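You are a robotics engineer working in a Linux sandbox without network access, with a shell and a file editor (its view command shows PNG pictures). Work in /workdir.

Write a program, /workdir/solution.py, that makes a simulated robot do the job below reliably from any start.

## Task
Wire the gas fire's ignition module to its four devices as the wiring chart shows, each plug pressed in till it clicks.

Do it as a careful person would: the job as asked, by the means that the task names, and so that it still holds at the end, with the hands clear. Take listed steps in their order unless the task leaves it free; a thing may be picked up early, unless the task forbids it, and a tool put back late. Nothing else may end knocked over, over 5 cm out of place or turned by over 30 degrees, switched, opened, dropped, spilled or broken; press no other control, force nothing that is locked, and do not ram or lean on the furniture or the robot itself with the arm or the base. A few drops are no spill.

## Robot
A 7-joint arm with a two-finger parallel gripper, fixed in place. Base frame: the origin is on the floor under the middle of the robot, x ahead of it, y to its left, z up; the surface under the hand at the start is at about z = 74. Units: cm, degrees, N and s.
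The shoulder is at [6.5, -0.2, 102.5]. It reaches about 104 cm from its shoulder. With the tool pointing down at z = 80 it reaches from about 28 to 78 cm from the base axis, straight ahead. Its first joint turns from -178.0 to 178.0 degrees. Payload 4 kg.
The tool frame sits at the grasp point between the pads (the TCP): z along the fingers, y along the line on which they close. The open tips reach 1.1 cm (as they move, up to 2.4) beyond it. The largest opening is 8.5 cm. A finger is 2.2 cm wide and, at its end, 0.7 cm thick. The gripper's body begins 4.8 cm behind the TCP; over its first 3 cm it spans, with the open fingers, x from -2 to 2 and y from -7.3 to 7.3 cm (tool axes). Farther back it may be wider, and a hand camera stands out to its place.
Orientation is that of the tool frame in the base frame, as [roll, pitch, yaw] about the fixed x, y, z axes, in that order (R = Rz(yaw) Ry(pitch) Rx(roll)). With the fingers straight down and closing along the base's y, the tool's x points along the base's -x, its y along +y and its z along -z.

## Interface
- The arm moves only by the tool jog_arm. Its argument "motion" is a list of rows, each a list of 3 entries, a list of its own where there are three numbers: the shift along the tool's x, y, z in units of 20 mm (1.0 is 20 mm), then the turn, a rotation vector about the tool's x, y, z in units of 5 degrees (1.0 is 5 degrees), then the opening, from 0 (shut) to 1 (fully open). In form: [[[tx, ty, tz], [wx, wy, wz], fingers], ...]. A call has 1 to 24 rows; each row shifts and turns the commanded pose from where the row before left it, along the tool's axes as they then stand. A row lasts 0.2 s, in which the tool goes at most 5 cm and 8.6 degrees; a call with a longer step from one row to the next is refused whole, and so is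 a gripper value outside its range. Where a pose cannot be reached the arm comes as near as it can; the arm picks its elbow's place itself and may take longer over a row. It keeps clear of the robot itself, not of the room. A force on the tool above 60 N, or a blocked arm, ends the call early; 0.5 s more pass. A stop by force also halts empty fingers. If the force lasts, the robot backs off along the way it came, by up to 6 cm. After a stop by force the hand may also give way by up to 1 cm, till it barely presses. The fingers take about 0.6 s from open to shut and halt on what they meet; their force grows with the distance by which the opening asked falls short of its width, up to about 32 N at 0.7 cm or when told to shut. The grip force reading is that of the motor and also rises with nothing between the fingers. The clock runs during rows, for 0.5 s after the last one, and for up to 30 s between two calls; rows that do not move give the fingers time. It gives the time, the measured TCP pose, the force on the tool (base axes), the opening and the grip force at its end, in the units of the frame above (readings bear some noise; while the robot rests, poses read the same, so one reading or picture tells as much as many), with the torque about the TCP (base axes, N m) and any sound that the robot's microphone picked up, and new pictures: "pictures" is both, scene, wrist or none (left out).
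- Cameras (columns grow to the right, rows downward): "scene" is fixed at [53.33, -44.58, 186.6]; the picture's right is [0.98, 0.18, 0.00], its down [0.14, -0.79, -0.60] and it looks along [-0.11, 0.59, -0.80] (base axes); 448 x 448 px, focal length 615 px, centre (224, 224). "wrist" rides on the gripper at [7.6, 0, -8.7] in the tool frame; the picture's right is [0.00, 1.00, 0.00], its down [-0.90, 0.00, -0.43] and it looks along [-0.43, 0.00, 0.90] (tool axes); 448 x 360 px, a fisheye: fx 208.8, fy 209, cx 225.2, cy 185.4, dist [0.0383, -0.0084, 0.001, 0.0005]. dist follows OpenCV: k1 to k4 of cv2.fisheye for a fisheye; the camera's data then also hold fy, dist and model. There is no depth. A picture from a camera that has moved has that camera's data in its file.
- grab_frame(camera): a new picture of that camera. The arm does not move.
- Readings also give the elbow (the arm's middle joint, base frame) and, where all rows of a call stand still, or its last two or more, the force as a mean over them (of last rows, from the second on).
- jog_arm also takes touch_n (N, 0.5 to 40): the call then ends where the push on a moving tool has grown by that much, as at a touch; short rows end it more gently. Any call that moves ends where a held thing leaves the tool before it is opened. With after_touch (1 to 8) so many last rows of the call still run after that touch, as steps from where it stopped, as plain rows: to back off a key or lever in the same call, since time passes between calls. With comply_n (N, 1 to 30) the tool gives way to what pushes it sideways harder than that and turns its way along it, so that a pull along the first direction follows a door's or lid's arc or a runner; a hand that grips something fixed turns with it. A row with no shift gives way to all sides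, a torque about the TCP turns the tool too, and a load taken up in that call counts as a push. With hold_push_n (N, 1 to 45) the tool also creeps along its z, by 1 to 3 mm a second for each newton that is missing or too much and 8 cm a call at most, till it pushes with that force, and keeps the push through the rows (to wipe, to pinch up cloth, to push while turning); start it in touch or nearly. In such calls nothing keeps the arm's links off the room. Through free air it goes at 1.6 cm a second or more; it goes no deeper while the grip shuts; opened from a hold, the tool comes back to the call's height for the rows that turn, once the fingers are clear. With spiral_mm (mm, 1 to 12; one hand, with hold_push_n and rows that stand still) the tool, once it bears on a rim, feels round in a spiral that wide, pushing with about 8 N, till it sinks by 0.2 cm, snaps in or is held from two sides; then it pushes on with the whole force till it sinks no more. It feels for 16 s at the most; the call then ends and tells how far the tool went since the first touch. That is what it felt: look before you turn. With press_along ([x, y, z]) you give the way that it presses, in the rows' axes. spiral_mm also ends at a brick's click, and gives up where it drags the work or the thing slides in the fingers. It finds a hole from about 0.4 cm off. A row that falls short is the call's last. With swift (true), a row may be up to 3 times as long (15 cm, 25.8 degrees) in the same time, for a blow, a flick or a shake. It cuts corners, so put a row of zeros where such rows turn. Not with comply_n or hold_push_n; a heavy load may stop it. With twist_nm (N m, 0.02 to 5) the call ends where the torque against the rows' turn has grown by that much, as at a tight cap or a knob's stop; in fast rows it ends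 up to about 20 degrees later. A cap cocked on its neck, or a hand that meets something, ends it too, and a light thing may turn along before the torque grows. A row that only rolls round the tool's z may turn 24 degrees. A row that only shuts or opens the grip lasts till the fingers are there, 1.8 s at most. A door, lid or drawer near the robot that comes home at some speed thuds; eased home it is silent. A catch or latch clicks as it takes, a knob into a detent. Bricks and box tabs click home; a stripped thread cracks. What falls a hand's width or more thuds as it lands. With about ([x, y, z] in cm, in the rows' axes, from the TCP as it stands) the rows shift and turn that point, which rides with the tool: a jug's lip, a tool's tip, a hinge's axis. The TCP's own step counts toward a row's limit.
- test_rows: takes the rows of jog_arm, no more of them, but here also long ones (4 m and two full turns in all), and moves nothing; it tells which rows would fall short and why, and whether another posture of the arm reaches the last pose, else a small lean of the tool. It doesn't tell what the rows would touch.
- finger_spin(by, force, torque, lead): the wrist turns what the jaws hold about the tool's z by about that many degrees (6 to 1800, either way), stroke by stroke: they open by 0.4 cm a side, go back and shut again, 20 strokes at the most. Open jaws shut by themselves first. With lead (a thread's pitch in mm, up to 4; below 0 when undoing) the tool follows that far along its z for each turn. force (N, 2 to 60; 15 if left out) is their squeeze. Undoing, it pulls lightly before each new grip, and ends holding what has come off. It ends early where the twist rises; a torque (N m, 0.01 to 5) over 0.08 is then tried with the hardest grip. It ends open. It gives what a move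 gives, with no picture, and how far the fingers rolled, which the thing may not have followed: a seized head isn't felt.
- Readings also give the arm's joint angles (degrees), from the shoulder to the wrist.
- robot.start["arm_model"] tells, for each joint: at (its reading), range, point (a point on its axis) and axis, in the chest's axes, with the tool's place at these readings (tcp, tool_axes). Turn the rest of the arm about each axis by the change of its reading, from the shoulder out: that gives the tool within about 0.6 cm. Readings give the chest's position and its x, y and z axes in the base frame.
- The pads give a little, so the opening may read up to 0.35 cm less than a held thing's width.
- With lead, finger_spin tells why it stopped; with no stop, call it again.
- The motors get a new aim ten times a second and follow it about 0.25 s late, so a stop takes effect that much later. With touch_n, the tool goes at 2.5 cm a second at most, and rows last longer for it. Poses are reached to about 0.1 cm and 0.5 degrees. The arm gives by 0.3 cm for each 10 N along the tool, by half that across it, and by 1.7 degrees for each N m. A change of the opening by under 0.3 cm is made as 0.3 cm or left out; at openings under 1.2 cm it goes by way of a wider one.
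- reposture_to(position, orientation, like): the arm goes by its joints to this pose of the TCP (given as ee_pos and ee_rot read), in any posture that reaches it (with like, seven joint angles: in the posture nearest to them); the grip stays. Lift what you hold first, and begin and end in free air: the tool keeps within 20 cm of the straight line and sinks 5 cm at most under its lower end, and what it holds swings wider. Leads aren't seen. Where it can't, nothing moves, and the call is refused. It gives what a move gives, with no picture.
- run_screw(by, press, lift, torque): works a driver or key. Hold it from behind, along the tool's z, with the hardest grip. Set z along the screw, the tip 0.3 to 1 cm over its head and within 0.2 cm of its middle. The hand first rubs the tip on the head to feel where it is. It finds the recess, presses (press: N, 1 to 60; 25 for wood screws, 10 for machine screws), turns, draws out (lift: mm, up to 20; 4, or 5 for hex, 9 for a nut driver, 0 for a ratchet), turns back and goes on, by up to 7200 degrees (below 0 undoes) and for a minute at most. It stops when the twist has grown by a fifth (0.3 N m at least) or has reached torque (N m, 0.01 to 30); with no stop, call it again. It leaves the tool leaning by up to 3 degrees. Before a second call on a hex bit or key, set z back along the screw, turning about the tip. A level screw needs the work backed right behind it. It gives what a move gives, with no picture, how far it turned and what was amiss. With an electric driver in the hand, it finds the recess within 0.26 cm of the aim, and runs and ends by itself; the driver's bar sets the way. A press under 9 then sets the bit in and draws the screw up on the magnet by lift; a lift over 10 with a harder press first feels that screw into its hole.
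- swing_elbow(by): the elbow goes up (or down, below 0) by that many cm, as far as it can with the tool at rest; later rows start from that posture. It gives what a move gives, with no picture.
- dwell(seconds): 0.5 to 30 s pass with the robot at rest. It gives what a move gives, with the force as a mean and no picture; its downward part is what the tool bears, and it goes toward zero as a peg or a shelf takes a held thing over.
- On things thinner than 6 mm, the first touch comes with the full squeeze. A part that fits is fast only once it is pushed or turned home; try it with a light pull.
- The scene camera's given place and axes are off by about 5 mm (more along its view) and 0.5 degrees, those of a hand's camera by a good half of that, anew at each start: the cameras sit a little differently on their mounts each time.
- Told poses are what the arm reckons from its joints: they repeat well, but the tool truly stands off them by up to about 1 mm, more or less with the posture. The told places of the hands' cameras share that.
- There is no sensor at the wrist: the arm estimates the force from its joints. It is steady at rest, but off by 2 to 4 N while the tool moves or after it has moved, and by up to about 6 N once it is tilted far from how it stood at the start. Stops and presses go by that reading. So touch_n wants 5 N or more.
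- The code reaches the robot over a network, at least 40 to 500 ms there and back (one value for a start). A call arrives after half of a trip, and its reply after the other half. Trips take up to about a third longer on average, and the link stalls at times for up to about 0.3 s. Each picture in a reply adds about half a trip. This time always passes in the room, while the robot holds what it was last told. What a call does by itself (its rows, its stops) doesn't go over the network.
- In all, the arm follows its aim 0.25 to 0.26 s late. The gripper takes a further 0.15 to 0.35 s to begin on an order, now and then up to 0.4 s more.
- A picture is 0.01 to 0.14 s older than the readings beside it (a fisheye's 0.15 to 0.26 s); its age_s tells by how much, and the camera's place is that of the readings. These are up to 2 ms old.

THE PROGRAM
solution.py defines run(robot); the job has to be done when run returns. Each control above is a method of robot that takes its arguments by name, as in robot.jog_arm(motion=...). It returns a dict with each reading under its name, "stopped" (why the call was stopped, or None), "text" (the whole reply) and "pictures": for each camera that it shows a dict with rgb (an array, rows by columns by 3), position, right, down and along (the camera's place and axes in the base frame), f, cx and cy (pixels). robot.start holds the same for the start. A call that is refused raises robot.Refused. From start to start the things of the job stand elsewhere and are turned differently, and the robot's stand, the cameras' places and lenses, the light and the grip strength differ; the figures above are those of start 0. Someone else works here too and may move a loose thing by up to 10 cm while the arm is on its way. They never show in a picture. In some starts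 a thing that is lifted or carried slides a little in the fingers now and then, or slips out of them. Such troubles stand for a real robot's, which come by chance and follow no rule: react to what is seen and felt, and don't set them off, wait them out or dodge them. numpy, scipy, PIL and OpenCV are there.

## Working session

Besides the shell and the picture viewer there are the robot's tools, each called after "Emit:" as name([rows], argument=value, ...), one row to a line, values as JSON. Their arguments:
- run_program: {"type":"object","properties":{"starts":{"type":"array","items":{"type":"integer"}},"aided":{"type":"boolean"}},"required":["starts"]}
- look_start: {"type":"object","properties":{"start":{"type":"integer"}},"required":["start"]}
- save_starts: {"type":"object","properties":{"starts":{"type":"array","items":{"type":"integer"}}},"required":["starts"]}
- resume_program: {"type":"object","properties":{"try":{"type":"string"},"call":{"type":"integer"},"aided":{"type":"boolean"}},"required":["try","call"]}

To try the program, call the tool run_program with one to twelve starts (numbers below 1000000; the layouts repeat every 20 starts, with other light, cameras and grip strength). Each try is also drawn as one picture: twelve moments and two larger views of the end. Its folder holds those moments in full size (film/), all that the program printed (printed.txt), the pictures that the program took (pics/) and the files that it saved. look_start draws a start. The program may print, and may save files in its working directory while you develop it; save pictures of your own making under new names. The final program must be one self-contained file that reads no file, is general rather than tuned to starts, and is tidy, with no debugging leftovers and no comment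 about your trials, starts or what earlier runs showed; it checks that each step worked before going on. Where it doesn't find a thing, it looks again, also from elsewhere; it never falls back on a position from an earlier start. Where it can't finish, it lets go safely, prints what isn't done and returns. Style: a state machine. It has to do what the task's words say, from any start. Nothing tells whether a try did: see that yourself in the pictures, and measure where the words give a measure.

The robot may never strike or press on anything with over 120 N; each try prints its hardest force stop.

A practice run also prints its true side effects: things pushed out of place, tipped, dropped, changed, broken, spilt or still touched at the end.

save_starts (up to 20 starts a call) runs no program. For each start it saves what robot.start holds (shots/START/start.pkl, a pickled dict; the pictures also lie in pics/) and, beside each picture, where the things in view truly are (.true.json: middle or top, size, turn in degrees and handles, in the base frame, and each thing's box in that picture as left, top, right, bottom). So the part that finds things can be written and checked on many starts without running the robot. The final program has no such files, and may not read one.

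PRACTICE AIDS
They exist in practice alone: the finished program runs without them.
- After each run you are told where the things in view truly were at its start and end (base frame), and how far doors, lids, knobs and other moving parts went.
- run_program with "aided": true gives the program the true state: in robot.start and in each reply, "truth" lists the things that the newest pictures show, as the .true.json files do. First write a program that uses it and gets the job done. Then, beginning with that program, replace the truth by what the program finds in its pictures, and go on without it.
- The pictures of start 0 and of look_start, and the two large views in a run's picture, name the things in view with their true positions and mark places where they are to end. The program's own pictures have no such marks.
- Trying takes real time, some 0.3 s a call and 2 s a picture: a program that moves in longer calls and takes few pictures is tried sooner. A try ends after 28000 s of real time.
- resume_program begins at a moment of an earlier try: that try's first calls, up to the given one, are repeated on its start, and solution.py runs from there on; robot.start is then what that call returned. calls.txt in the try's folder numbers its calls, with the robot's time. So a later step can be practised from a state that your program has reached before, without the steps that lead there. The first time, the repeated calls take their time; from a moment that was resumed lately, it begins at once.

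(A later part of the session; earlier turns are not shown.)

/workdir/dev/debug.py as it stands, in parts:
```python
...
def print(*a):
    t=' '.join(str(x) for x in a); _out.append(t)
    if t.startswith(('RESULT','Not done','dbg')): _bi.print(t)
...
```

```bash
cd /workdir && cat runs/020*/dbg.txt | cut -c1-200
```

```text
[survey] #0
      #6 repo [31 19 -1 96  0 65 14]
    r [16.49  8.36  0.74] az-54 dip-1 m0.94 | err [0.03 0.05 0.04] ang 179 tilt 90
    t=313 filled [1, 5, 6] loops {'r': '9/-2..15', 'g': '13/-4..5'} h []
  SOCKET 2 try 1 b [10.38 13.85  0.63] az3 dip-0 m0.95 | err [ 0.12  0.02 -0.07] ang 178 tilt 88 cost 2.5
    pick tilt 0 open 3.0 cost 0.6 az 3; seat [20.97 13.87] az -4 straight -45 cost 1.9 ASIDE blue flip 180
[survey] #14
    r [16.34  7.8   0.66] az-58 dip-0 m0.93 | err [0.01 0.05 0.06] ang 180 tilt 90
    t=354 filled [1, 5, 6] loops {'r': '9/-3..15', 'g': '13/-4..5'} h []
  SOCKET 2 try 2 r [16.31  7.77  0.63] az-58 dip0 m0.94 | err [0.01 0.01 0.03] ang 180 tilt 90 cost 1.2
    pick tilt 0 open 3.0 cost 0.0 az -58; seat [17.5  8. ] az -75 straight -90 cost 0.7 
    check_grip #31: w 1.28 reserve 1.54 face [ 1.5  -1.36  0.08] true off [0.02 0.11 0.07] tilt 90 
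    check_grip #34: w 1.31 reserve 0.87 face [ 1.5  -1.36  0.02] true off [-0.02  0.01  0.07] tilt 90 
    carry [([15.0, 5.0, 4.0], -83), ([0.0, 6.0, 6.0], -116), ([0.0, 6.0, 5.0], -116)] room/slack/drag [ 1.25 42.07  0.  ] maxF 3
    aim #39: w 1.28 reserve 0.79 face [ 1.5 -1.3  0. ] true off [ 0.09 -0.    0.08] tilt 1 lean -116
    SWEPT 39 57
    press: -0.47/2 0.14/3s 0.14/9 0.21/12 0.32/17 0.40/22 0.46/25 0.87/24! 0.87/30 0.88/36
[survey] #70
    t=461 filled [1, 2, 5, 6] loops {'r': '11/-2..6', 'g': '13/-1..5'} h []
  SOCKET 0 try 1 b [12.55  3.69  0.63] az-1 dip-0 m0.94 | err [0.13 0.06 0.03] ang 180 tilt 90 cost 4.4
    pick tilt 0 open 3.0 cost 0.0 az -1; seat [13. 20.] az -75 straight 157 cost 1.7 ASIDE blue flip -180
[survey] #85
    t=510 filled [1, 2, 5, 6] loops {'r': '11/-2..6', 'g': '13/-4..5'} h []
  SOCKET 0 try 2 b [13.12 20.04  0.63] az105 dip-0 m0.93 | err [0.09 0.04 0.03] ang 0 tilt 90 cost 1.0
    pick tilt 0 open 3.0 cost 0.0 az 105; seat [14.5 24. ] az 105 straight 162 cost 0.5 
    check_grip #102: w 1.31 reserve -0.29 face [ 1.5  -1.31 -0.09] true off [ 0.17 -0.02  0.07] tilt 90 
    check_grip #105: w 1.28 reserve 0.79 face [ 1.5  -1.36 -0.05] true off [ 0.07 -0.01  0.07] tilt 90 
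    carry [([13.0, 24.0, 4.0], 110), ([6.0, 18.0, 6.0], 130), ([0.0, 22.0, 5.0], 130)] room/slack/drag [ 1.18 19.34  0.  ] maxF 4
    aim #110: w 1.28 reserve 0.79 face [ 1.49 -1.29 -0.11] true off [ 0.13 -0.15  0.11] tilt 1 lean 130
    press: -0.49/2 0.19/3s 0.19/8 0.25/13 0.33/18 0.44/21 0.87/20! 0.87/27 0.87/33
[survey] #123
    t=594 filled [0, 1, 2, 5, 6] loops {'r': '11/-2..6', 'b': '11/-0..16', 'g': '13/-2..4'} h []
  SOCKET 3 try 1 b [18.05 17.63  0.63] az42 dip-0 m0.92 | err [ 0.08  0.01 -0.07] ang 0 tilt 90 cost 3.8
    pick tilt 0 open 3.0 cost 1.0 az 42; seat [19. 10.] az -45 straight -90 cost 2.0 
    check_grip #140: w 1.34 reserve 1.83 face [ 1.5  -1.34  0.62] true off [0.01 0.41 0.07] tilt 90 
    check_grip #143: w 0.58 reserve 2.68 face [ 1.5  -1.35  0.28] true off [-0.04  0.21  0.07] tilt 90 
    check_grip #146: w 1.31 reserve 0.18 face [ 1.5  -1.31  0.01] true off [-0.03  0.03  0.07] tilt 90 
    check_grip #149: w 1.31 reserve 1.35 face [ 1.5  -1.37 -0.01] true off [-0.05  0.01  0.07] tilt 90 
    check_grip #152: w 1.31 reserve 0.70 face [ 1.5  -1.33  0.  ] true off [-0.    0.02  0.07] tilt 90 
    carry [([19.0, 5.0, 4.0], -59), ([-0.0, 2.0, 6.0], -114), ([-0.0, 2.0, 5.0], -114)] room/slack/drag [ 1.09 40.27  0.  ] maxF 4
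    aim #157: w 1.28 reserve 0.58 face [ 1.5  -1.3  -0.03] true off [ 0.13 -0.04 -0.01] tilt 0 lean -114
      #174 jog_ t=679 p=[49.59 14.89 81.9 ] F=[-3.1 -0.3  3.1] w=1.28 J=[ 18  49  32  96 -55  74 -28] stopped in row 3: the force on the tool changed by as much as was asked; the commanded pose now li
    SWEPT 157 175
press: the pin finds no hole
    press: -0.55/2 0.03/3s 0.03/8 0.09/11 0.18/16 0.21/2 -0.53/2 -0.43/2 -0.22/4s -0.21/9 -0.21/15 -0.04/7 -0.39/3 -0.46/3 -0.23/3s -0.24/9 -0.23/15 -0.22/10 -0.20/4 -0.44/2 -0.23/3s -0.23/8 -0.23/14 
lean_back: the plug will not sit well in the jaws
[recover] #221
[survey] #223
    t=766 filled [0, 1, 2, 5, 6] loops {'r': '11/-2..6', 'b': '11/0..20', 'g': '13/-4..5'} h []
  SOCKET 3 try 2 b [21.92  6.86  0.63] az-25 dip-0 m0.95 | err [0.03 0.03 0.03] ang 1 tilt 90 cost 3.4
    pick tilt 0 open 3.0 cost 0.9 az -25; seat [17.5 14. ] az -60 straight -90 cost 1.7 
    check_grip #240: w 1.31 reserve 0.64 face [ 1.5  -1.35  0.01] true off [0.02 0.06 0.07] tilt 90 
    carry [([17.0, 12.0, 4.0], -70), ([11.0, 10.0, 9.0], -106), ([-0.0, 2.0, 5.0], -106)] room/slack/drag [ 1.02 48.66  0.  ] maxF 5
    aim #245: w 1.28 reserve 0.52 face [ 1.5  -1.29  0.01] true off [ 0.1   0.03 -0.03] tilt 0 lean -106
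    SWEPT 245 263
    press: -0.42/2 -0.55/1 -0.11/3s -0.05/6 0.09/10 0.21/14 0.20/-1 -0.70/2 -0.47/2 -0.18/4s -0.18/10 -0.18/16 0.04/5 -0.40/2 -0.51/3 -0.13/4s -0.14/9 -0.14/15 -0.13/21 -0.15/13 -0.16/7 -0.32/3 -0.13/
[survey] #302
    t=902 filled [0, 1, 2, 3, 5, 6] loops {'r': '10/-2..6', 'b': '12/-9..-0', 'g': '13/-2..4'} h []
END red plug [-0.04  6.28  5.  ] 0
END red plug [-0.04 13.49  5.  ] 0
END blue plug [-0.1  2.1  5. ] 1
END blue plug [-0.05 22.54  5.  ] 1
END yellow plug [19.04 28.92  0.6 ] 90
END yellow plug [21.73 18.32  0.6 ] 90
END green plug [ -0.02 -13.52   5.  ] 1
END green plug [-0.03 -6.31  5.  ] 0
RESULT filled 6 tries [0, 0, 0, 2, 2, 2, 0, 0] real 1050
```

```bash
cd /workdir; cat runs/01[3-7]*/printed.txt runs/0[12][0-9]*/dbg.txt | grep "^    press:" | python3 -c "
import sys,re
ok=[];other=[]
for l in sys.stdin:
    it=[(float(a),float(b),c) for a,b,c in re.findall(r'(-?[\d.]+)/(-?\d+)([!s]*)',l)]
    att=[];cur=None
    for d,f,c in it:
        if 's' in c: cur=[]; att.append(cur)
        if cur is not None:
            if cur and (f<cur[-1][1]-4 and '!' not in c and not any('!' in x[2] for x in cur) and d<.3): cur=None; continue
            cur.append((d,f,c))
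    for a in att:
        (ok if any('!' in x[2] for x in a) else other).append(a)
import numpy as np
def at(a,F):
    k=next((i for i,x in enumerate(a) if x[1]-a[0][1]>F or x[0]>.6),len(a)-1); return a[k][0],a[k][0]-a[1][0]
R=np.array([at(a,9) for a in ok]); print(len(ok),'ok: depth',np.percentile(R[:,0],[0,2,10,50]).round(2),'gain',np.percentile(R[:,1],[0,2,10,50]).round(2))
for a in other: print(' '.join('%.2f/%.0f'%x[:2] for x in a))
"
```

```text
132 ok: depth [0.18 0.25 0.28 0.4 ] gain [0.   0.   0.03 0.09]
0.07/1 0.06/8 0.06/16
0.03/-0 0.02/7 0.03/15
0.02/0 0.03/7 0.03/13
0.03/-2 0.05/4 0.05/10 0.05/17
-0.15/-0 -0.15/6 -0.17/13
-0.18/0 -0.18/7 -0.17/14
-0.13/-1 -0.13/5 -0.13/11
-0.16/0 -0.14/8 -0.14/15
0.03/0 0.04/7 0.04/14
0.14/-1 0.14/5 0.14/11
0.12/-1 0.13/5 0.12/11
0.15/-2 0.15/4 0.15/10 0.15/16
0.15/-1 0.14/5 0.15/10
0.15/-3 0.15/3 0.15/9 0.15/14
0.12/-2 0.12/4 0.12/10 0.12/15
0.20/1 0.19/8 0.21/13 0.21/18
0.18/5 0.20/9 0.20/14
0.21/3 0.22/8 0.21/14
0.21/3 0.20/8 0.20/14
0.05/4 0.05/8 0.05/13 0.05/19
0.06/2 0.05/9 0.03/14
0.05/3 0.05/8 0.05/13 0.05/19
-0.06/2 -0.06/9 -0.06/17
-0.05/-1 -0.06/7 -0.06/15
0.06/0 0.07/9 0.06/16
0.06/1 0.06/9 0.06/17
0.52/0 0.53/9 0.52/17 0.58/22 0.87/23 1.19/23 1.54/21 1.65/25 1.64/32 1.65/40 1.64/47
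-0.04/-1 -0.05/5 -0.04/11 -0.04/17
-0.06/1 -0.06/7 -0.06/13
-0.01/-0 -0.01/5 -0.01/11
-0.06/-1 -0.06/5 -0.06/11 -0.06/17
0.02/3 0.02/11 0.03/18
-0.01/3 -0.01/10 -0.01/18
0.11/2 0.10/7 0.14/12 0.22/16
0.14/2 0.13/6 0.14/11 0.25/16
-0.18/4 -0.04/8 0.08/11 0.16/16
-0.20/3 -0.20/10 -0.20/16
0.07/2 0.07/8 0.17/13 0.23/18
0.13/3 0.13/9 0.13/15
-0.16/3 -0.17/9 -0.18/15
0.14/2 0.14/7 0.13/14 0.22/18
0.08/3 0.07/10 0.14/13 0.21/18
-0.03/3 -0.04/8 -0.04/12 -0.03/16
-0.08/3 -0.08/7 -0.08/11 -0.08/16
0.03/3 0.03/8 0.09/11 0.18/16
-0.22/4 -0.21/9 -0.21/15
-0.23/3 -0.24/9 -0.23/15
-0.23/3 -0.23/8 -0.23/14
0.13/0 0.13/5 0.13/11 0.21/16
-0.21/3 -0.21/9 -0.21/15
-0.24/4 -0.23/9 -0.24/15
-0.11/3 -0.05/6 0.09/10 0.21/14
-0.18/4 -0.18/10 -0.18/16
-0.13/4 -0.14/9 -0.14/15 -0.13/21
-0.13/4 -0.13/10 -0.13/15
```

```bash
cd /workdir && ls && wc -l src/*.py && cat build.sh && cat dev/pre.py
```

```text
build.sh
cache
dev
pics
runs
shots
solution.py
src
start0
v
  135 src/a_head.py
  447 src/b_vision.py
  139 src/c_arm.py
  374 src/d_plan.py
  399 src/e_job.py
 1494 total
#!/bin/bash
cd /workdir; cat src/*.py > solution.py
if [ "$1" != final ]; then cat dev/debug.py >> solution.py; echo "VERBOSE=${1:-0}" >> solution.py; [ -n "$2" ] && cat $2 >> solution.py; fi
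python3 -c "import solution"
def PRE(job): Job.MAX_TRIES=6
```

```bash
cd /workdir && cat src/a_head.py src/c_arm.py
```

```text
"""Wire the gas fire's ignition module to its four devices.

The plugs lie flat and the sockets face up. Each plug is taken from above and set on a
clear spot of the table, where the loosened jaws lean back round it. With that slanted grip
the hand stands the plug upright and presses it into its socket till it clicks.

Units: cm, degrees, N. The board frame has u across the row of sockets, away from the
robot, v along it, to the left, and h up from the table.
"""
from collections import namedtuple

import cv2
import numpy as np
from scipy.optimize import least_squares
from scipy.spatial import cKDTree
from scipy.spatial.transform import Rotation

UP = np.array([0.0, 0.0, 1.0])
TABLE_Z = 74.0

# The board: its sockets from left to right, and its parts as boxes (u, v, h from and to).
SOCKET_NAMES = ("remote receiver", "battery holder", "module BATTERY", "module REMOTE",
                "module PILOT", "module VALVE", "gas valve", "pilot burner")
SOCKET_V = np.array([22.5, 13.5, 6.3, 2.1, -2.1, -6.3, -13.5, -22.5])
SOCKET_H = 3.5
BOARD_PARTS = np.array([
    [[-2.7, -30.2, 0], [7.6, 30.2, 0.3]],        # base plate
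    [[-1.8, 18.0, 0], [5.3, 26.8, SOCKET_H]],    # remote receiver
    [[-1.8, 10.2, 0], [6.5, 16.8, SOCKET_H]],    # battery holder
    [[-1.8, -8.8, 0], [6.2, 8.8, SOCKET_H]],     # ignition module
    [[-1.8, -16.8, 0], [6.5, -10.2, SOCKET_H]],  # gas valve
    [[-1.8, -26.5, 0], [6.2, -18.5, SOCKET_H]],  # pilot burner
    [[3.6, 24.6, 0], [4.8, 25.8, 7.5]],          # aerial
    [[3.4, 10.8, 0], [6.5, 16.2, 4.8]],          # cells
    [[3.3, -15.1, 0], [6.5, -11.9, 5.8]],        # valve knob
    [[6.0, -15.0, 0], [7.8, -12.0, 3.0]],        # gas inlet
    [[3.5, -25.3, 0], [5.6, -19.7, 7.2]],        # pilot jet and electrodes
])
TABLE_EDGE_U = -6.0
CHART_U, CHART_LEAN = 33.0, 0.3

# The chart's rows from the top, as (module socket, device socket), and their leads.
CHART_ROWS = ((2, 1), (3, 0), (4, 7), (5, 6))
COLOURS = ("red", "blue", "yellow", "green")
# The short runs come first, as the long ones arch over their sockets.
SOCKET_ORDER = (6, 5, 1, 2, 0, 3, 7, 4)

# A plug, along its axis from the middle of its body, and the slack of its lead.
BODY_HALF = np.array([1.45, 0.63, 0.63])
PIN_TIP, FACE_FRONT, SLEEVE_END = 2.5, 1.5, -2.5
FACE_LENGTH = 2.84
TETHER = 22.0
LEAD_LENGTH = 33

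# The hand in the tool frame: the pads' ends, and balls (x, y, z, radius) round the rest.
FULL_OPENING = 8.5
PAD_TIP, PAD_HALF = 2.4, 1.1
CAMERA = (7.6, 0.0, -8.7)
HAND = np.array([[x, side * y, z, r] for x, y, z, r in (
    (0, 1.6, -0.5, 1.2), (0, 2.4, -2.5, 1.5), (0, 3.9, -4.6, 1.5), (0, 5.3, -6.5, 1.4),
    (0, 1.6, -5.5, 2.0), (0, 2.5, -8.5, 2.0), (5.8, 3.0, -15.3, 2.3),
    (-4.1, 0, -9.7, 1.8), (8.1, 0, -10.0, 1.9), (5.8, 0, -15.3, 2.3), (0, 0, -12.5, 4.0),
    (0, 0, -17, 3.8), (0, 0, -22, 3.8), (0, 0, -27, 4.5), (0, 0, -31, 5.5))
    for side in ((1, -1) if y else (1,))])
# With the fingertips and a held plug:
LOADED_HAND = np.vstack([HAND, [(0, 1.0, 1.4, 1.1), (0, -1.0, 1.4, 1.1), (0.9, 0, 2.2, 0.9), (2.0, 0, 3.8, 0.5)]])
UPPER_ARM, FOREARM, HAND_LENGTH = 42.1, 31.4, 31.0
GRIP_TILT = 57.0
CAGE = 1.48
TRAVEL_H = 24.0
# Places of the hand for pictures, as (u, v, h, turn, tilt).
MEASURING_VIEWS = ((2, 10, 15, -75, 10), (2, -2, 15, -80, -10), (0, -14, 14, 0, 0), (3, 12, 14, 0, -15),
                   (2, 2, 15, 80, -10), (2, -12, 15, 75, 10))
# The far row comes first, so that a lead which hangs on the hand slides off over the table.
SURVEY_VIEWS = ((15, 21, TRAVEL_H, 0, 0), (14, 0, TRAVEL_H, 0, 0), (15, -21, TRAVEL_H, 0, 0),
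                (-1, -11, TRAVEL_H, 0, 0), (-1, 11, TRAVEL_H, 0, 0))
FURTHER_VIEWS = ((-3, 24, TRAVEL_H, 0, -15), (12, 38, TRAVEL_H, 0, 0), (12, -38, TRAVEL_H, 0, 0),
                 (-3, -24, TRAVEL_H, 0, -15), (-3, 0, TRAVEL_H, 0, -15))
SNAG_N = 12.0
# Where the pin feels for its hole: offsets along the hand's lean and across it.
FEELING_PATTERN = ((0, 0), (0.3, 0), (-0.3, 0), (0, 0.3), (0, -0.3), (0.6, 0), (-0.6, 0))


class Setback(Exception):
    """A step did not go as planned."""


def unit(vector):
    return vector / np.linalg.norm(vector, axis=-1, keepdims=True)


def wrap(angle):
    return (angle + 180.0) % 360.0 - 180.0


def heading(vector):
    return np.degrees(np.arctan2(vector[..., 1], vector[..., 0]))


def level(azimuth):
    a = np.radians(azimuth)
    return np.stack([np.cos(a), np.sin(a), np.zeros_like(a)], -1)


def tool_axes(azimuth, tilt):
    """Tool axes as columns: the camera's side faces azimuth, the fingers lean that way by tilt."""
    azimuth, tilt = np.broadcast_arrays(np.asarray(azimuth, float), np.asarray(tilt, float))
    ahead, t = level(azimuth), np.radians(tilt)[..., None]
    x = ahead * np.cos(t) + UP * np.sin(t)
    z = ahead * np.sin(t) - UP * np.cos(t)
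    return np.stack([x, np.cross(z, x), z], -1)


class Pose(namedtuple("Pose", "p azimuth tilt")):
    """A place of the TCP with the jaws closing level; the fields may hold many poses."""

    @property
    def axes(self):
        return tool_axes(self.azimuth, self.tilt)

    def shifted(self, by):
        return self._replace(p=self.p + by)

    def towards(self, other, share):
        return Pose(*(a + (b - a) * share for a, b in zip(self, other)))

    def point(self, local):
        return self.p + self.axes @ np.asarray(local, float)

    @staticmethod
    def placing(local, at, azimuth, tilt):
        """The pose that brings a point of the tool frame to a place."""
        return Pose(at - tool_axes(azimuth, tilt) @ np.asarray(local, float), azimuth, tilt)


# ---------------------------------------------------------------- the arm

class Arm:
    """Moves the tool through poses and keeps the latest readings."""

    def __init__(self, robot):
        self.robot = robot
        model = robot.start["arm_model"]
        self.shoulder = np.array([*model["point"][0][:2], model["point"][1][2]]) + robot.start["chest position"]
        self.opening = FULL_OPENING
        self.heard = ""
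        self._read(robot.start, afresh=True)

    def _read(self, reply, afresh=False):
        """Takes in a reply. The hand's azimuth counts whole turns: afresh from the last joint, else from before."""
        self.reply = reply
        self.position = np.array(reply["ee_pos"], float)
        self.axes = Rotation.from_euler("xyz", reply["ee_rot"], degrees=True).as_matrix()
        self.width = reply["gripper_width"]
        self.force = np.array(reply.get("mean force", reply["contact_force"]), float)
        self.joints = np.array(reply["joint angles"], float)
        self.heard += " ".join(line for line in reply["text"].splitlines() if line.startswith("heard"))
        if afresh:
            self.aim, self.azimuth = (self.position, self.axes), self.bearing(self.position) + self.joints[6]
        self.azimuth += wrap(heading(self.axes[:, 1]) + 90.0 - self.azimuth)

    def bearing(self, place):
        return heading(place - self.shoulder)

    def unwound(self, azimuth, place):
        """That azimuth, give or take whole turns, with the last joint nearest to its middle."""
        middle = self.bearing(place)
        return middle + wrap(azimuth - middle)

    @property
    def pose(self):
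        fingers = self.axes[:, 2]
        return Pose(self.position, self.azimuth, np.degrees(np.arctan2(fingers @ level(self.azimuth), -fingers[2])))

    def slack(self, pose):
        """Degrees that the elbow and the wrist have left before their ends, the elbow near its top."""
        fingers = pose.axes[..., 2]
        wrist = pose.p - HAND_LENGTH * fingers - self.shoulder
        span = np.linalg.norm(wrist, axis=-1, keepdims=True)
        bend = np.degrees(np.arccos(np.clip(
            (span[..., 0] ** 2 - UPPER_ARM ** 2 - FOREARM ** 2) / (2 * UPPER_ARM * FOREARM), -1, 1)))
        line = wrist / span
        up = unit(UP - line * line[..., 2:])
        ahead = (UPPER_ARM ** 2 - FOREARM ** 2 + span ** 2) / (2 * span)
        out = np.sqrt(np.maximum(UPPER_ARM ** 2 - ahead ** 2, 0))
        forearms = [unit(wrist - ahead * line - out * (up * np.cos(a) + np.cross(line, up) * np.sin(a)))
                    for a in (-0.5, 0.0, 0.5)]
        flex = np.degrees(np.arccos(np.clip(np.max([(f * fingers).sum(-1) for f in forearms], axis=0), -1, 1)))
        return np.minimum(np.minimum(145.0 - bend, bend - 12.0), 117.0 - flex)

    def _rows(self, poses, start, step, turn):
        (p, axes), last, rows = start, self.pose._replace(p=start[0]), []
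        for pose in poses:
            swing = np.hypot(pose.azimuth - last.azimuth, pose.tilt - last.tilt)
            count = max(1, int(np.ceil(max(np.linalg.norm(pose.p - last.p) / step, swing / turn))))
            for k in range(1, count + 1):
                via = last.towards(pose, k / count)
                spin = np.degrees(Rotation.from_matrix(axes.T @ via.axes).as_rotvec())
                rows.append([(axes.T @ (via.p - p) / 2).tolist(), (spin / 5).tolist(),
                             self.opening / FULL_OPENING])
                p, axes = via.p, via.axes
            last = pose
        return rows, (p, axes)

    def move(self, *poses, step=3.5, rest=0, picture="none", pressing=False, **options):
        """Goes through the poses and tells why it stopped early, if it did.

        It starts from where the tool is or, when pressing, from where it was last told to be."""
        rows, self.aim = self._rows(poses, self.aim if pressing else (self.position, self.axes), step, 7.0)
        rows += [[[0, 0, 0], [0, 0, 0], self.opening / FULL_OPENING]] * (rest if picture == "none" else max(rest, 2))
        size = int(np.ceil(len(rows) / np.ceil(len(rows) / 24)))
        for k in range(0, len(rows), size):
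            self._read(self.robot.jog_arm(motion=rows[k:k + size], **options,
                                          pictures=picture if k + size >= len(rows) else "none"))
            if self.reply["stopped"]:
                self.aim = self.position, self.axes
                return self.reply["stopped"]
        return None

    def miss(self, pose):
        turn = np.degrees(Rotation.from_matrix(self.axes.T @ pose.axes).magnitude())
        return max(np.linalg.norm(self.position - pose.p), turn / 8)

    def go(self, *poses, within=0.6, **options):
        """Like move, but the last pose has to be reached."""
        for attempt in range(3):
            stopped = self.move(*(poses if attempt == 0 else poses[-1:]), **options)
            if stopped:
                raise Setback(stopped)
            if self.miss(poses[-1]) < within:
                return
        if self.miss(poses[-1]) > 0.6:
            raise Setback("a pose is out of reach")

    def settle(self, pose, within):
        if self.miss(pose) > within:
            self.go(pose, within=within)

    def grip(self, opening, picture="none"):
        self.opening = float(np.clip(opening, 0, FULL_OPENING))
        return self.move(rest=3, pressing=True, picture=picture)

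    def can_reach(self, *poses):
        rows, _ = self._rows(poses, (self.position, self.axes), 60.0, 60.0)
        return len(rows) <= 24 and "row" not in str(self.robot.test_rows(motion=rows).get("would fall short", ""))

    def tool_at(self, joints):
        """The TCP's place and orientation at these joint angles."""
        model = self.robot.start["arm_model"]
        p, axes = np.array(model["tcp"]), Rotation.from_matrix(np.transpose(model["tool_axes"]))
        for change, point, axis in list(zip(joints - model["at"], model["point"], model["axis"]))[::-1]:
            spin = Rotation.from_rotvec(np.radians(change) * np.array(axis))
            p, axes = point + spin.apply(p - point), spin * axes
        return (p + self.robot.start["chest position"]).tolist(), axes.as_euler("xyz", degrees=True).tolist()

    def straighten(self):
        """Brings the elbow back to its top and unfolds the wrist; the tool has to point down, in free air.

        From a posture that is far off it goes in stages, for which the tool swings up and out."""
        if abs(self.joints[2]) < 35 and abs(self.joints[4]) < 60 and self.joints[5] > 0:
            return
        bearing, start = self.bearing(self.position), self.joints
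        usual = np.array([bearing, 15.0, 0.0, 100.0, 0.0, 65.0, wrap(self.pose.azimuth - bearing)])
        end = (self.reply["ee_pos"], self.reply["ee_rot"]), usual
        stages = [(self.tool_at(joints), joints) for joints in np.linspace(start, usual, 5)[1:-1]]
        stages = [stage for stage in stages if stage[0][0][2] > self.position[2] - 3.0]
        for way in ([end], [*stages, end]):
            try:
                for (position, orientation), joints in way:
                    reply = self.robot.reposture_to(position=position, orientation=orientation, like=joints.tolist())
                    self._read(reply, afresh=True)
                return
            except self.robot.Refused:
                continue
```

```bash
cd /workdir && sed -n 1,420p src/e_job.py
```

```text
# ---------------------------------------------------------------- the job

class Job:
    """A state machine: each state is a method that returns the next one."""
    MAX_TRIES = 10

    def __init__(self, robot):
        self.robot, self.arm = robot, Arm(robot)
        self.board, self.mount, self.scene = None, np.zeros(6), None
        self.wanted = {socket: colour for colour, row in zip(COLOURS, CHART_ROWS) for socket in row}
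        self.filled, self.leans = {}, {}
        self.tries = dict.fromkeys(SOCKET_ORDER, 0)
        self.tried = {socket: [] for socket in SOCKET_ORDER}
        self.lookouts = [45.0, 0.0, -35.0, 70.0, 20.0, -15.0]
        self.route = self.plug = self.pick = self.seat = self.grip = self.face = self.lean = self.drift = None
        self.way_back, self.regrips, self.tipped, self.look_further = [], 0, 0.0, False

    def run(self):
        state = self.find_board
        while state is not None:
            try:
                state = state()
            except (Setback, self.robot.Refused) as trouble:
                print(f"{state.__name__}: {trouble}")
                if self.scene is None:
                    state = self.search_board
                else:
                    state = self.finish if state in (self.recover, self.survey) else self.recover

    # -- helpers

    def view(self):
        return View(self.arm.reply["pictures"]["wrist"], self.mount)

    def over(self, u, v, h, turn=0.0, tilt=0.0):
        """A pose over the table, drawn towards the robot as far as the arm needs it."""
        place = self.board.world([u, v, h])
        while True:
            pose = Pose(place, self.arm.unwound(self.board.azimuth + turn, place), tilt)
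            if self.arm.slack(pose) > 10 or np.linalg.norm((place - self.arm.shoulder)[:2]) < 45:
                return pose if self.arm.slack(pose) > 5 else pose._replace(tilt=0.0)
            place = place - level(self.arm.bearing(place))

    def rise(self):
        """Straight up out of the leads, then to the travelling height with the fingers pointing down."""
        arm = self.arm
        for turn, limit in ((0, SNAG_N), (-50, SNAG_N), (100, SNAG_N), (-50, SNAG_N), (0, 40.0)):
            u, v, h = self.board.local(arm.position)
            if h > TRAVEL_H - 1:
                return
            if turn:
                eased = arm.pose.shifted(-2.0 * UP * (h > 10))
                arm.move(eased, Pose(eased.p, eased.azimuth + turn, eased.tilt / 2), touch_n=SNAG_N)
            clear = arm.pose.shifted(np.clip(TRAVEL_H - 6 - h, 0, 18 if u < 18 else 6) * UP)
            if not (self.filled and arm.move(clear, touch_n=limit)):
                arm.move(clear, self.over(min(u, 22.0), v, TRAVEL_H)._replace(azimuth=clear.azimuth))
        if self.board.local(arm.position)[2] < TRAVEL_H - 3:
            raise Setback("the hand is caught")

    def descend_to(self, pose, picture="none"):
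        """From the travelling height straight down to a pose."""
        u, v, _ = self.board.local(pose.p)
        self.arm.go(self.over(min(u, 24.0), v, TRAVEL_H)._replace(azimuth=pose.azimuth),
                    pose.shifted((4.0 if u > 18 else 10.0) * UP), pose, picture=picture)

    def holding(self):
        return self.arm.opening == 0 and 0.9 < self.arm.width < 2.1

    def loosen(self, opening):
        """Opens the jaws for a new grip on the plug, but not time and again."""
        self.regrips += 1
        if self.regrips > 5:
            raise Setback("the plug will not sit well in the jaws")
        self.arm.grip(opening)

    def depth(self):
        """How far the held plug's pin reaches below the face of its socket."""
        return self.board.socket(self.route.socket)[2] - self.arm.pose.point(self.grip.tip)[2]

    # -- states: getting to know the place

    def find_board(self):
        self.board = find_board(View(self.robot.start["pictures"]["scene"]))
        return self.measure_board if self.board else self.search_board

    def search_board(self):
        arm = self.arm
        if not self.lookouts:
            print("The board with the sockets was not found.")
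            return self.finish
        bearing = self.lookouts.pop(0)
        place = arm.shoulder * [1, 1, 0] + 38.0 * level(bearing) + (TABLE_Z + 32.0) * UP
        arm.move(arm.pose.shifted(max(place[2] - arm.position[2], 0) * UP), Pose(place, bearing, 0.0), picture="both")
        pictures = arm.reply["pictures"]
        self.board = find_board(View(pictures["wrist"])) or find_board(View(pictures["scene"]))
        return self.measure_board if self.board else self.search_board

    def measure_board(self):
        arm = self.arm
        arm.move(self.over(6, 0, TRAVEL_H + 2), picture="wrist")
        self.board = find_board(self.view()) or self.board
        arm.straighten()
        pictures = []
        for place in MEASURING_VIEWS:
            arm.move(self.over(*place), picture="wrist")
            pictures.append(arm.reply["pictures"]["wrist"])
        result = calibrate(pictures, self.board)
        if result is None:
            raise Setback("the sockets are not where they seemed to be")
        self.board, self.mount = result
        return self.survey

    def survey(self):
        arm, self.seat = self.arm, None
        self.rise()
        arm.opening = FULL_OPENING
        side = 1 if self.board.local(arm.position)[1] > 0 else -1
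        views = []
        for u, v, *rest in SURVEY_VIEWS + FURTHER_VIEWS * self.look_further:
            arm.move(self.over(u, v * side, *rest), step=4.5, picture="wrist")
            views.append(self.view())
        arm.straighten()
        self.scene = Scene(views, self.board, self.filled, self.leans)
        self.filled = self.scene.filled
        return self.choose

    def choose(self):
        scene, arm = self.scene, self.arm
        waiting = [k for k in SOCKET_ORDER if k not in self.filled and self.tries[k] < self.MAX_TRIES]
        if not waiting:
            return self.finish
        socket = min(waiting, key=lambda k: self.tries[k] // 5)
        colour, tried = self.wanted[socket], self.tried[socket]
        plans = list(plan_clearings(scene, arm, socket, colour)) if colour in scene.wired and self.tries[socket] < 2 else []
        plans = [plan for plan in plans if plan.cost < 12] or list(plan_routes(scene, arm, socket, colour, tried))
        easy = any(plan.cost < 12 for plan in plans)
        if not easy and not self.look_further:
            self.look_further = True
            return self.survey
        self.tries[socket] += 1
        if not easy or self.tries[socket] % 5 == 0:
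            fetches = [fetch._replace(cost=fetch.cost + 10 * (not easy))
                       for fetch in plan_fetches(scene, arm, socket, colour, tried)]
            plans = fetches or plans if easy else fetches + plans
        if not plans:
            self.tries[socket] += 3
            raise Setback(f"no {colour} plug within reach")
        self.route = min(plans, key=lambda plan: plan.cost)
        self.way_back, self.regrips, self.look_further = [], 0, False
        return self.fetch if isinstance(self.route, Fetch) else self.approach

    # -- states: from the table into the jaws

    def fetch(self):
        arm, (socket, pick, way, _) = self.arm, self.route
        self.tried[socket].append(pick.pose.p)
        arm.opening = pick.opening
        self.descend_to(pick.pose.shifted(2.5 * UP))
        arm.move(pick.pose.shifted(-0.6 * UP), step=0.5, touch_n=6)
        arm.grip(0)
        if arm.width < 0.1:
            raise Setback("the jaws missed the lead")
        arm.go(*way, step=2.5, touch_n=SNAG_N)
        arm.grip(3.0)
        return self.survey

    def approach(self):
        arm, (socket, plug, start, flip, aside, seats, _) = self.arm, self.route
        self.tried[socket].append(start.point(CAMERA))
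        arm.opening = 3.6
        self.descend_to(start.shifted(4.5 * UP), picture="wrist")
        plug, _ = fit_plug([self.view(), *open_views(self.scene.views, plug.colour, plug.centre)],
                           plug, shift=(0.4, 0.4, 0.3), turn=(20.0, 8.0, 8.0))
        if plug.match < 0.5:
            raise Setback("the plug is no longer there")
        self.plug = settled(plug.reversed() if flip else plug, self.board)
        picks = plan_picks(self.scene, arm, self.plug)
        if not picks:
            raise Setback("no way to take the plug")
        pose = picks[0].pose
        pose = pose._replace(azimuth=start.azimuth + wrap(pose.azimuth - start.azimuth))
        self.pick = picks[0]._replace(pose=pose)
        flat = pose.tilt + self.plug.dip
        for self.seat in seats[::4]:
            place, azimuth = self.seat.place, self.seat.azimuth
            lean = [pad_pose(place, azimuth, tilt) for tilt in np.linspace(flat, flat if aside else GRIP_TILT, 3)]
            if arm.can_reach(pose, pose.shifted(4 * UP), lean[0].shifted(3 * UP), *lean, lean[-1].shifted(6 * UP)):
                return self.take
            self.tried[socket].append(place)
        raise Setback("the arm cannot follow the plan")

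    def take(self):
        arm, pose = self.arm, self.pick.pose
        arm.opening = self.pick.opening
        arm.go(pose.shifted(2.0 * UP), rest=2, within=0.12)
        if arm.move(pose, step=0.5, touch_n=7) and arm.position[2] > pose.p[2] + 0.45:
            raise Setback("the fingers landed on something")
        arm.grip(0)
        if not self.holding():
            raise Setback("the jaws missed the plug")
        self.grip = Grip(arm.axes.T @ (self.plug.centre - arm.position) * [1, 0, 1],
                         90.0 - arm.pose.tilt - self.plug.dip)
        return self.set_down

    def set_down(self):
        arm, seat = self.arm, self.seat
        down = self.grip.lying(seat.place, seat.azimuth)
        down = down.shifted(max(self.board.origin[2] + 0.2 - down.point(lowest_corner(down.tilt))[2], 0) * UP)
        source, tethered = self.scene.other_end(self.route.plug)
        # A lead that is dragged along is drawn a little too far, so that it lies slack.
        beyond = (seat.place - source) * [1, 1, 0]
        beyond = 2.0 * unit(beyond) * (not tethered and np.linalg.norm(beyond) > TETHER - 5)
        way = plan_crossing(self.scene, arm, arm.pose, down.shifted(beyond), self.plug.colour)
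        arm.go(*way, down.shifted(2.0 * UP + beyond), down.shifted(1.5 * UP), step=2.5, within=0.3,
               **({"touch_n": SNAG_N} if self.filled else {}))
        if not self.holding():
            raise Setback("the plug slipped out")
        if arm.move(down, step=0.5, touch_n=7) and arm.position[2] > down.p[2] + 1.1:
            raise Setback("the plug landed on something")
        return self.leave if self.route.aside else self.lean_back

    def leave(self):
        self.arm.grip(2.6)
        return self.survey

    def lean_back(self):
        arm, seat = self.arm, self.seat
        self.loosen(CAGE if arm.width < 1.5 else arm.width + 0.3)
        for _ in range(3):
            tilts = np.linspace(arm.pose.tilt, GRIP_TILT, int(abs(GRIP_TILT - arm.pose.tilt) / 7) + 2)
            if not arm.move(*(pad_pose(seat.place, seat.azimuth, tilt) for tilt in tilts)):
                break
        arm.settle(pad_pose(seat.place, seat.azimuth, GRIP_TILT), 0.15)
        arm.grip(0, picture="wrist")
        self.drift, self.tipped = None, 0.0
        return self.check_grip

    def check_grip(self):
        arm, seat = self.arm, self.seat
        flat = Plug(self.plug.colour, seat.place, plug_axes(seat.azimuth, 0.0), 0.0)
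        face = top_face(self.view(), flat)
        if face is None:
            raise Setback("the plug is not in the jaws")
        ahead = face[0] - FACE_FRONT
        self.grip = Grip(arm.axes.T @ (flat.along(ahead) - arm.position) * [1, 0, 1], 90.0 - arm.pose.tilt)
        self.face = face - [ahead, ahead, 0.0]
        # A plug that its lead has tipped looks longer or shorter than a flat one.
        stretch = abs(face[0] - face[1] - FACE_LENGTH)
        if stretch > (0.22 if self.tipped else 0.125):
            self.tipped = max(self.tipped, min(0.5 + 1.5 * stretch, 1.3))
        elif 0.25 < self.grip.reserve < 1.35 and abs(face[2]) < 0.15 and 1.1 < arm.width < 1.5:
            return self.carry
        self.drift = 0.4 * (ahead > 0.4) if self.drift is None else np.clip(ahead, -0.8, 1.0)
        self.seat = seat._replace(place=flat.along(ahead))
        return self.regrip

    def regrip(self):
        arm, seat = self.arm, self.seat
        pose = pad_pose(seat.place + self.drift * level(seat.azimuth), seat.azimuth, GRIP_TILT)
        self.loosen(3.2)
        arm.go(pose.shifted(self.tipped * UP), step=0.8, within=0.15)
        if self.tipped:
            # Held lightly and high, a tipped plug is pressed flat on the table.
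            arm.grip(1.1)
            idle = arm.force[2]
            for _ in range(12):
                arm.move(pose._replace(p=arm.aim[0] - 0.3 * UP), pressing=True, rest=2)
                if arm.position[2] < pose.p[2] + 0.1 or arm.force[2] - idle > 30:
                    break
            arm.move(arm.pose._replace(azimuth=pose.azimuth, tilt=pose.tilt), pressing=True)
        arm.grip(0, picture="wrist")
        return self.check_grip

    # -- states: from the jaws into the socket

    def carry(self):
        arm, socket = self.arm, self.route.socket
        for way in plan_carries(self.scene, arm, self.route, self.grip, self.seat.straight, self.tried[socket])[::10]:
            if arm.can_reach(*way, way[-1].shifted(-3.3 * UP)):
                break
        else:
            raise Setback("the arm cannot bring the plug to its socket")
        self.tried[socket].append(way[2].point(CAMERA))
        self.lean, self.way_back = way[-1].azimuth, way[:1]
        for pose in way[1:]:
            arm.go(*self.way_back[:len(self.way_back) == 1], pose, step=2.5, touch_n=SNAG_N)
            self.way_back.insert(0, pose)
            if not self.holding():
                raise Setback("the plug slipped out")
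        return self.aim

    def aim(self):
        arm = self.arm
        arm.go(self.way_back[0], step=1.0, within=0.1, picture="wrist")
        face = top_face(self.view(), self.grip.plug(self.plug.colour, arm)) if self.holding() else None
        if face is None:
            raise Setback("the plug is not in the jaws")
        front, rear, side = face - self.face
        slide = front if abs(front - rear) < 0.25 else min(front, rear, key=abs)
        self.grip = self.grip._replace(centre=self.grip.centre + self.grip.axes @ [slide, 1.4 * side, 0.0])
        if not 0.1 < self.grip.reserve < 1.6 or abs(side) > 0.25:
            print("aim: the plug has slid in the jaws")
            return self.bring_back
        return self.clear_socket

    def clear_socket(self):
        arm = self.arm
        low = self.grip.standing(self.board.socket(self.route.socket) + 0.25 * UP, self.lean)
        for reach in (2.0, 3.0):
            arm.go(low, step=0.6, within=0.15, picture="wrist")
            if not lead_at_pin(self.view(), self.grip.plug(self.plug.colour, arm)):
                break
            for u, v in ((reach, 0), (-reach, 0), (0, 0.6 * reach), (0, -0.6 * reach)):
                arm.move(low.shifted([u, v, 0] @ self.board.axes), step=0.6, touch_n=6)
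                arm.move(low, step=0.6)
        return self.press

    def press(self):
        arm = self.arm
        arm.heard = ""
        for ahead, aside in FEELING_PATTERN:
            place = self.board.socket(self.route.socket) + ahead * level(self.lean) + aside * level(self.lean + 90.0)
            hover = self.grip.standing(place + 0.5 * UP, self.lean)
            arm.go(hover._replace(p=np.array([*arm.position[:2], hover.p[2]])), hover, step=0.6, rest=2, within=0.1)
            idle = arm.force[2]
            arm.move(hover.shifted(-1.2 * UP), step=0.3, touch_n=7)
            most = 0.0
            for _ in range(10):
                arm.move(hover._replace(p=arm.aim[0] - 0.3 * UP), pressing=True, rest=2)
                force = arm.force[2] - idle
                if "snap" in arm.heard and force > min(max(most + 6, 20), 45):
                    break
                if "snap" not in arm.heard:
                    most = force
                    if force > 48 or (force > 12 and self.depth() < 0.25):
                        break
            if "snap" in arm.heard:
                self.filled[self.route.socket], self.leans[self.route.socket] = self.plug.colour, self.lean
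                return self.let_go
            if self.depth() > 0.25:
                print("press: no click")
                return self.bring_back
        print("press: the pin finds no hole")
        return self.bring_back

    def let_go(self):
        arm, self.way_back = self.arm, []
        arm.move(arm.pose, pressing=True)
        arm.grip(2.2)
        now = arm.pose
        back = [now.shifted(-length * now.axes[:, 2]) for length in (5.0, 8.0, 11.0)]
        back = [pose for pose in back if pose is back[0] or arm.slack(pose) > 6]
        arm.move(*back, step=0.8, touch_n=8)
        return self.survey

    # -- states: when something has gone wrong, and the end

    def bring_back(self):
        arm, way, self.way_back = self.arm, self.way_back, []
        arm.go(arm.pose.shifted(1.0 * UP), *way, step=2.5, touch_n=2 * SNAG_N)
        return self.set_down

    def recover(self):
        arm = self.arm
        if self.seat:
            self.tried[self.route.socket].append(self.seat.place)
        if arm.opening == 0 and arm.width > 0.1:
            if self.way_back:
                self.route = self.route._replace(aside=True)
                return self.bring_back
            now = arm.pose
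            above = now.point(lowest_corner(now.tilt))[2] - self.board.origin[2]
            arm.move(now.shifted(-max(above - 0.5, 0) * UP), step=1.0, touch_n=6)
        self.way_back = []
        return self.leave if arm.opening < 2.2 else self.survey

    def finish(self):
        if self.arm.opening < 2.2:
            self.arm.grip(2.6)
        missing = [socket for socket in SOCKET_ORDER if socket not in self.filled]
        for socket in missing:
            print(f"Not done: the {self.wanted[socket]} plug is not in the {SOCKET_NAMES[socket]} socket.")
        if not missing:
            print("All eight plugs have clicked home.")
        return None


def settled(plug, board):
    """A plug that is measured as nearly flat on the table lies flat on it."""
    if abs(plug.dip) > 6 or board.local(plug.centre)[2] > BODY_HALF[2] + 0.2:
        return plug
    centre = np.array([*plug.centre[:2], board.origin[2] + BODY_HALF[2]])
    return plug._replace(centre=centre, axes=plug_axes(heading(plug.direction), 0.0))


def run(robot):
    Job(robot).run()
```

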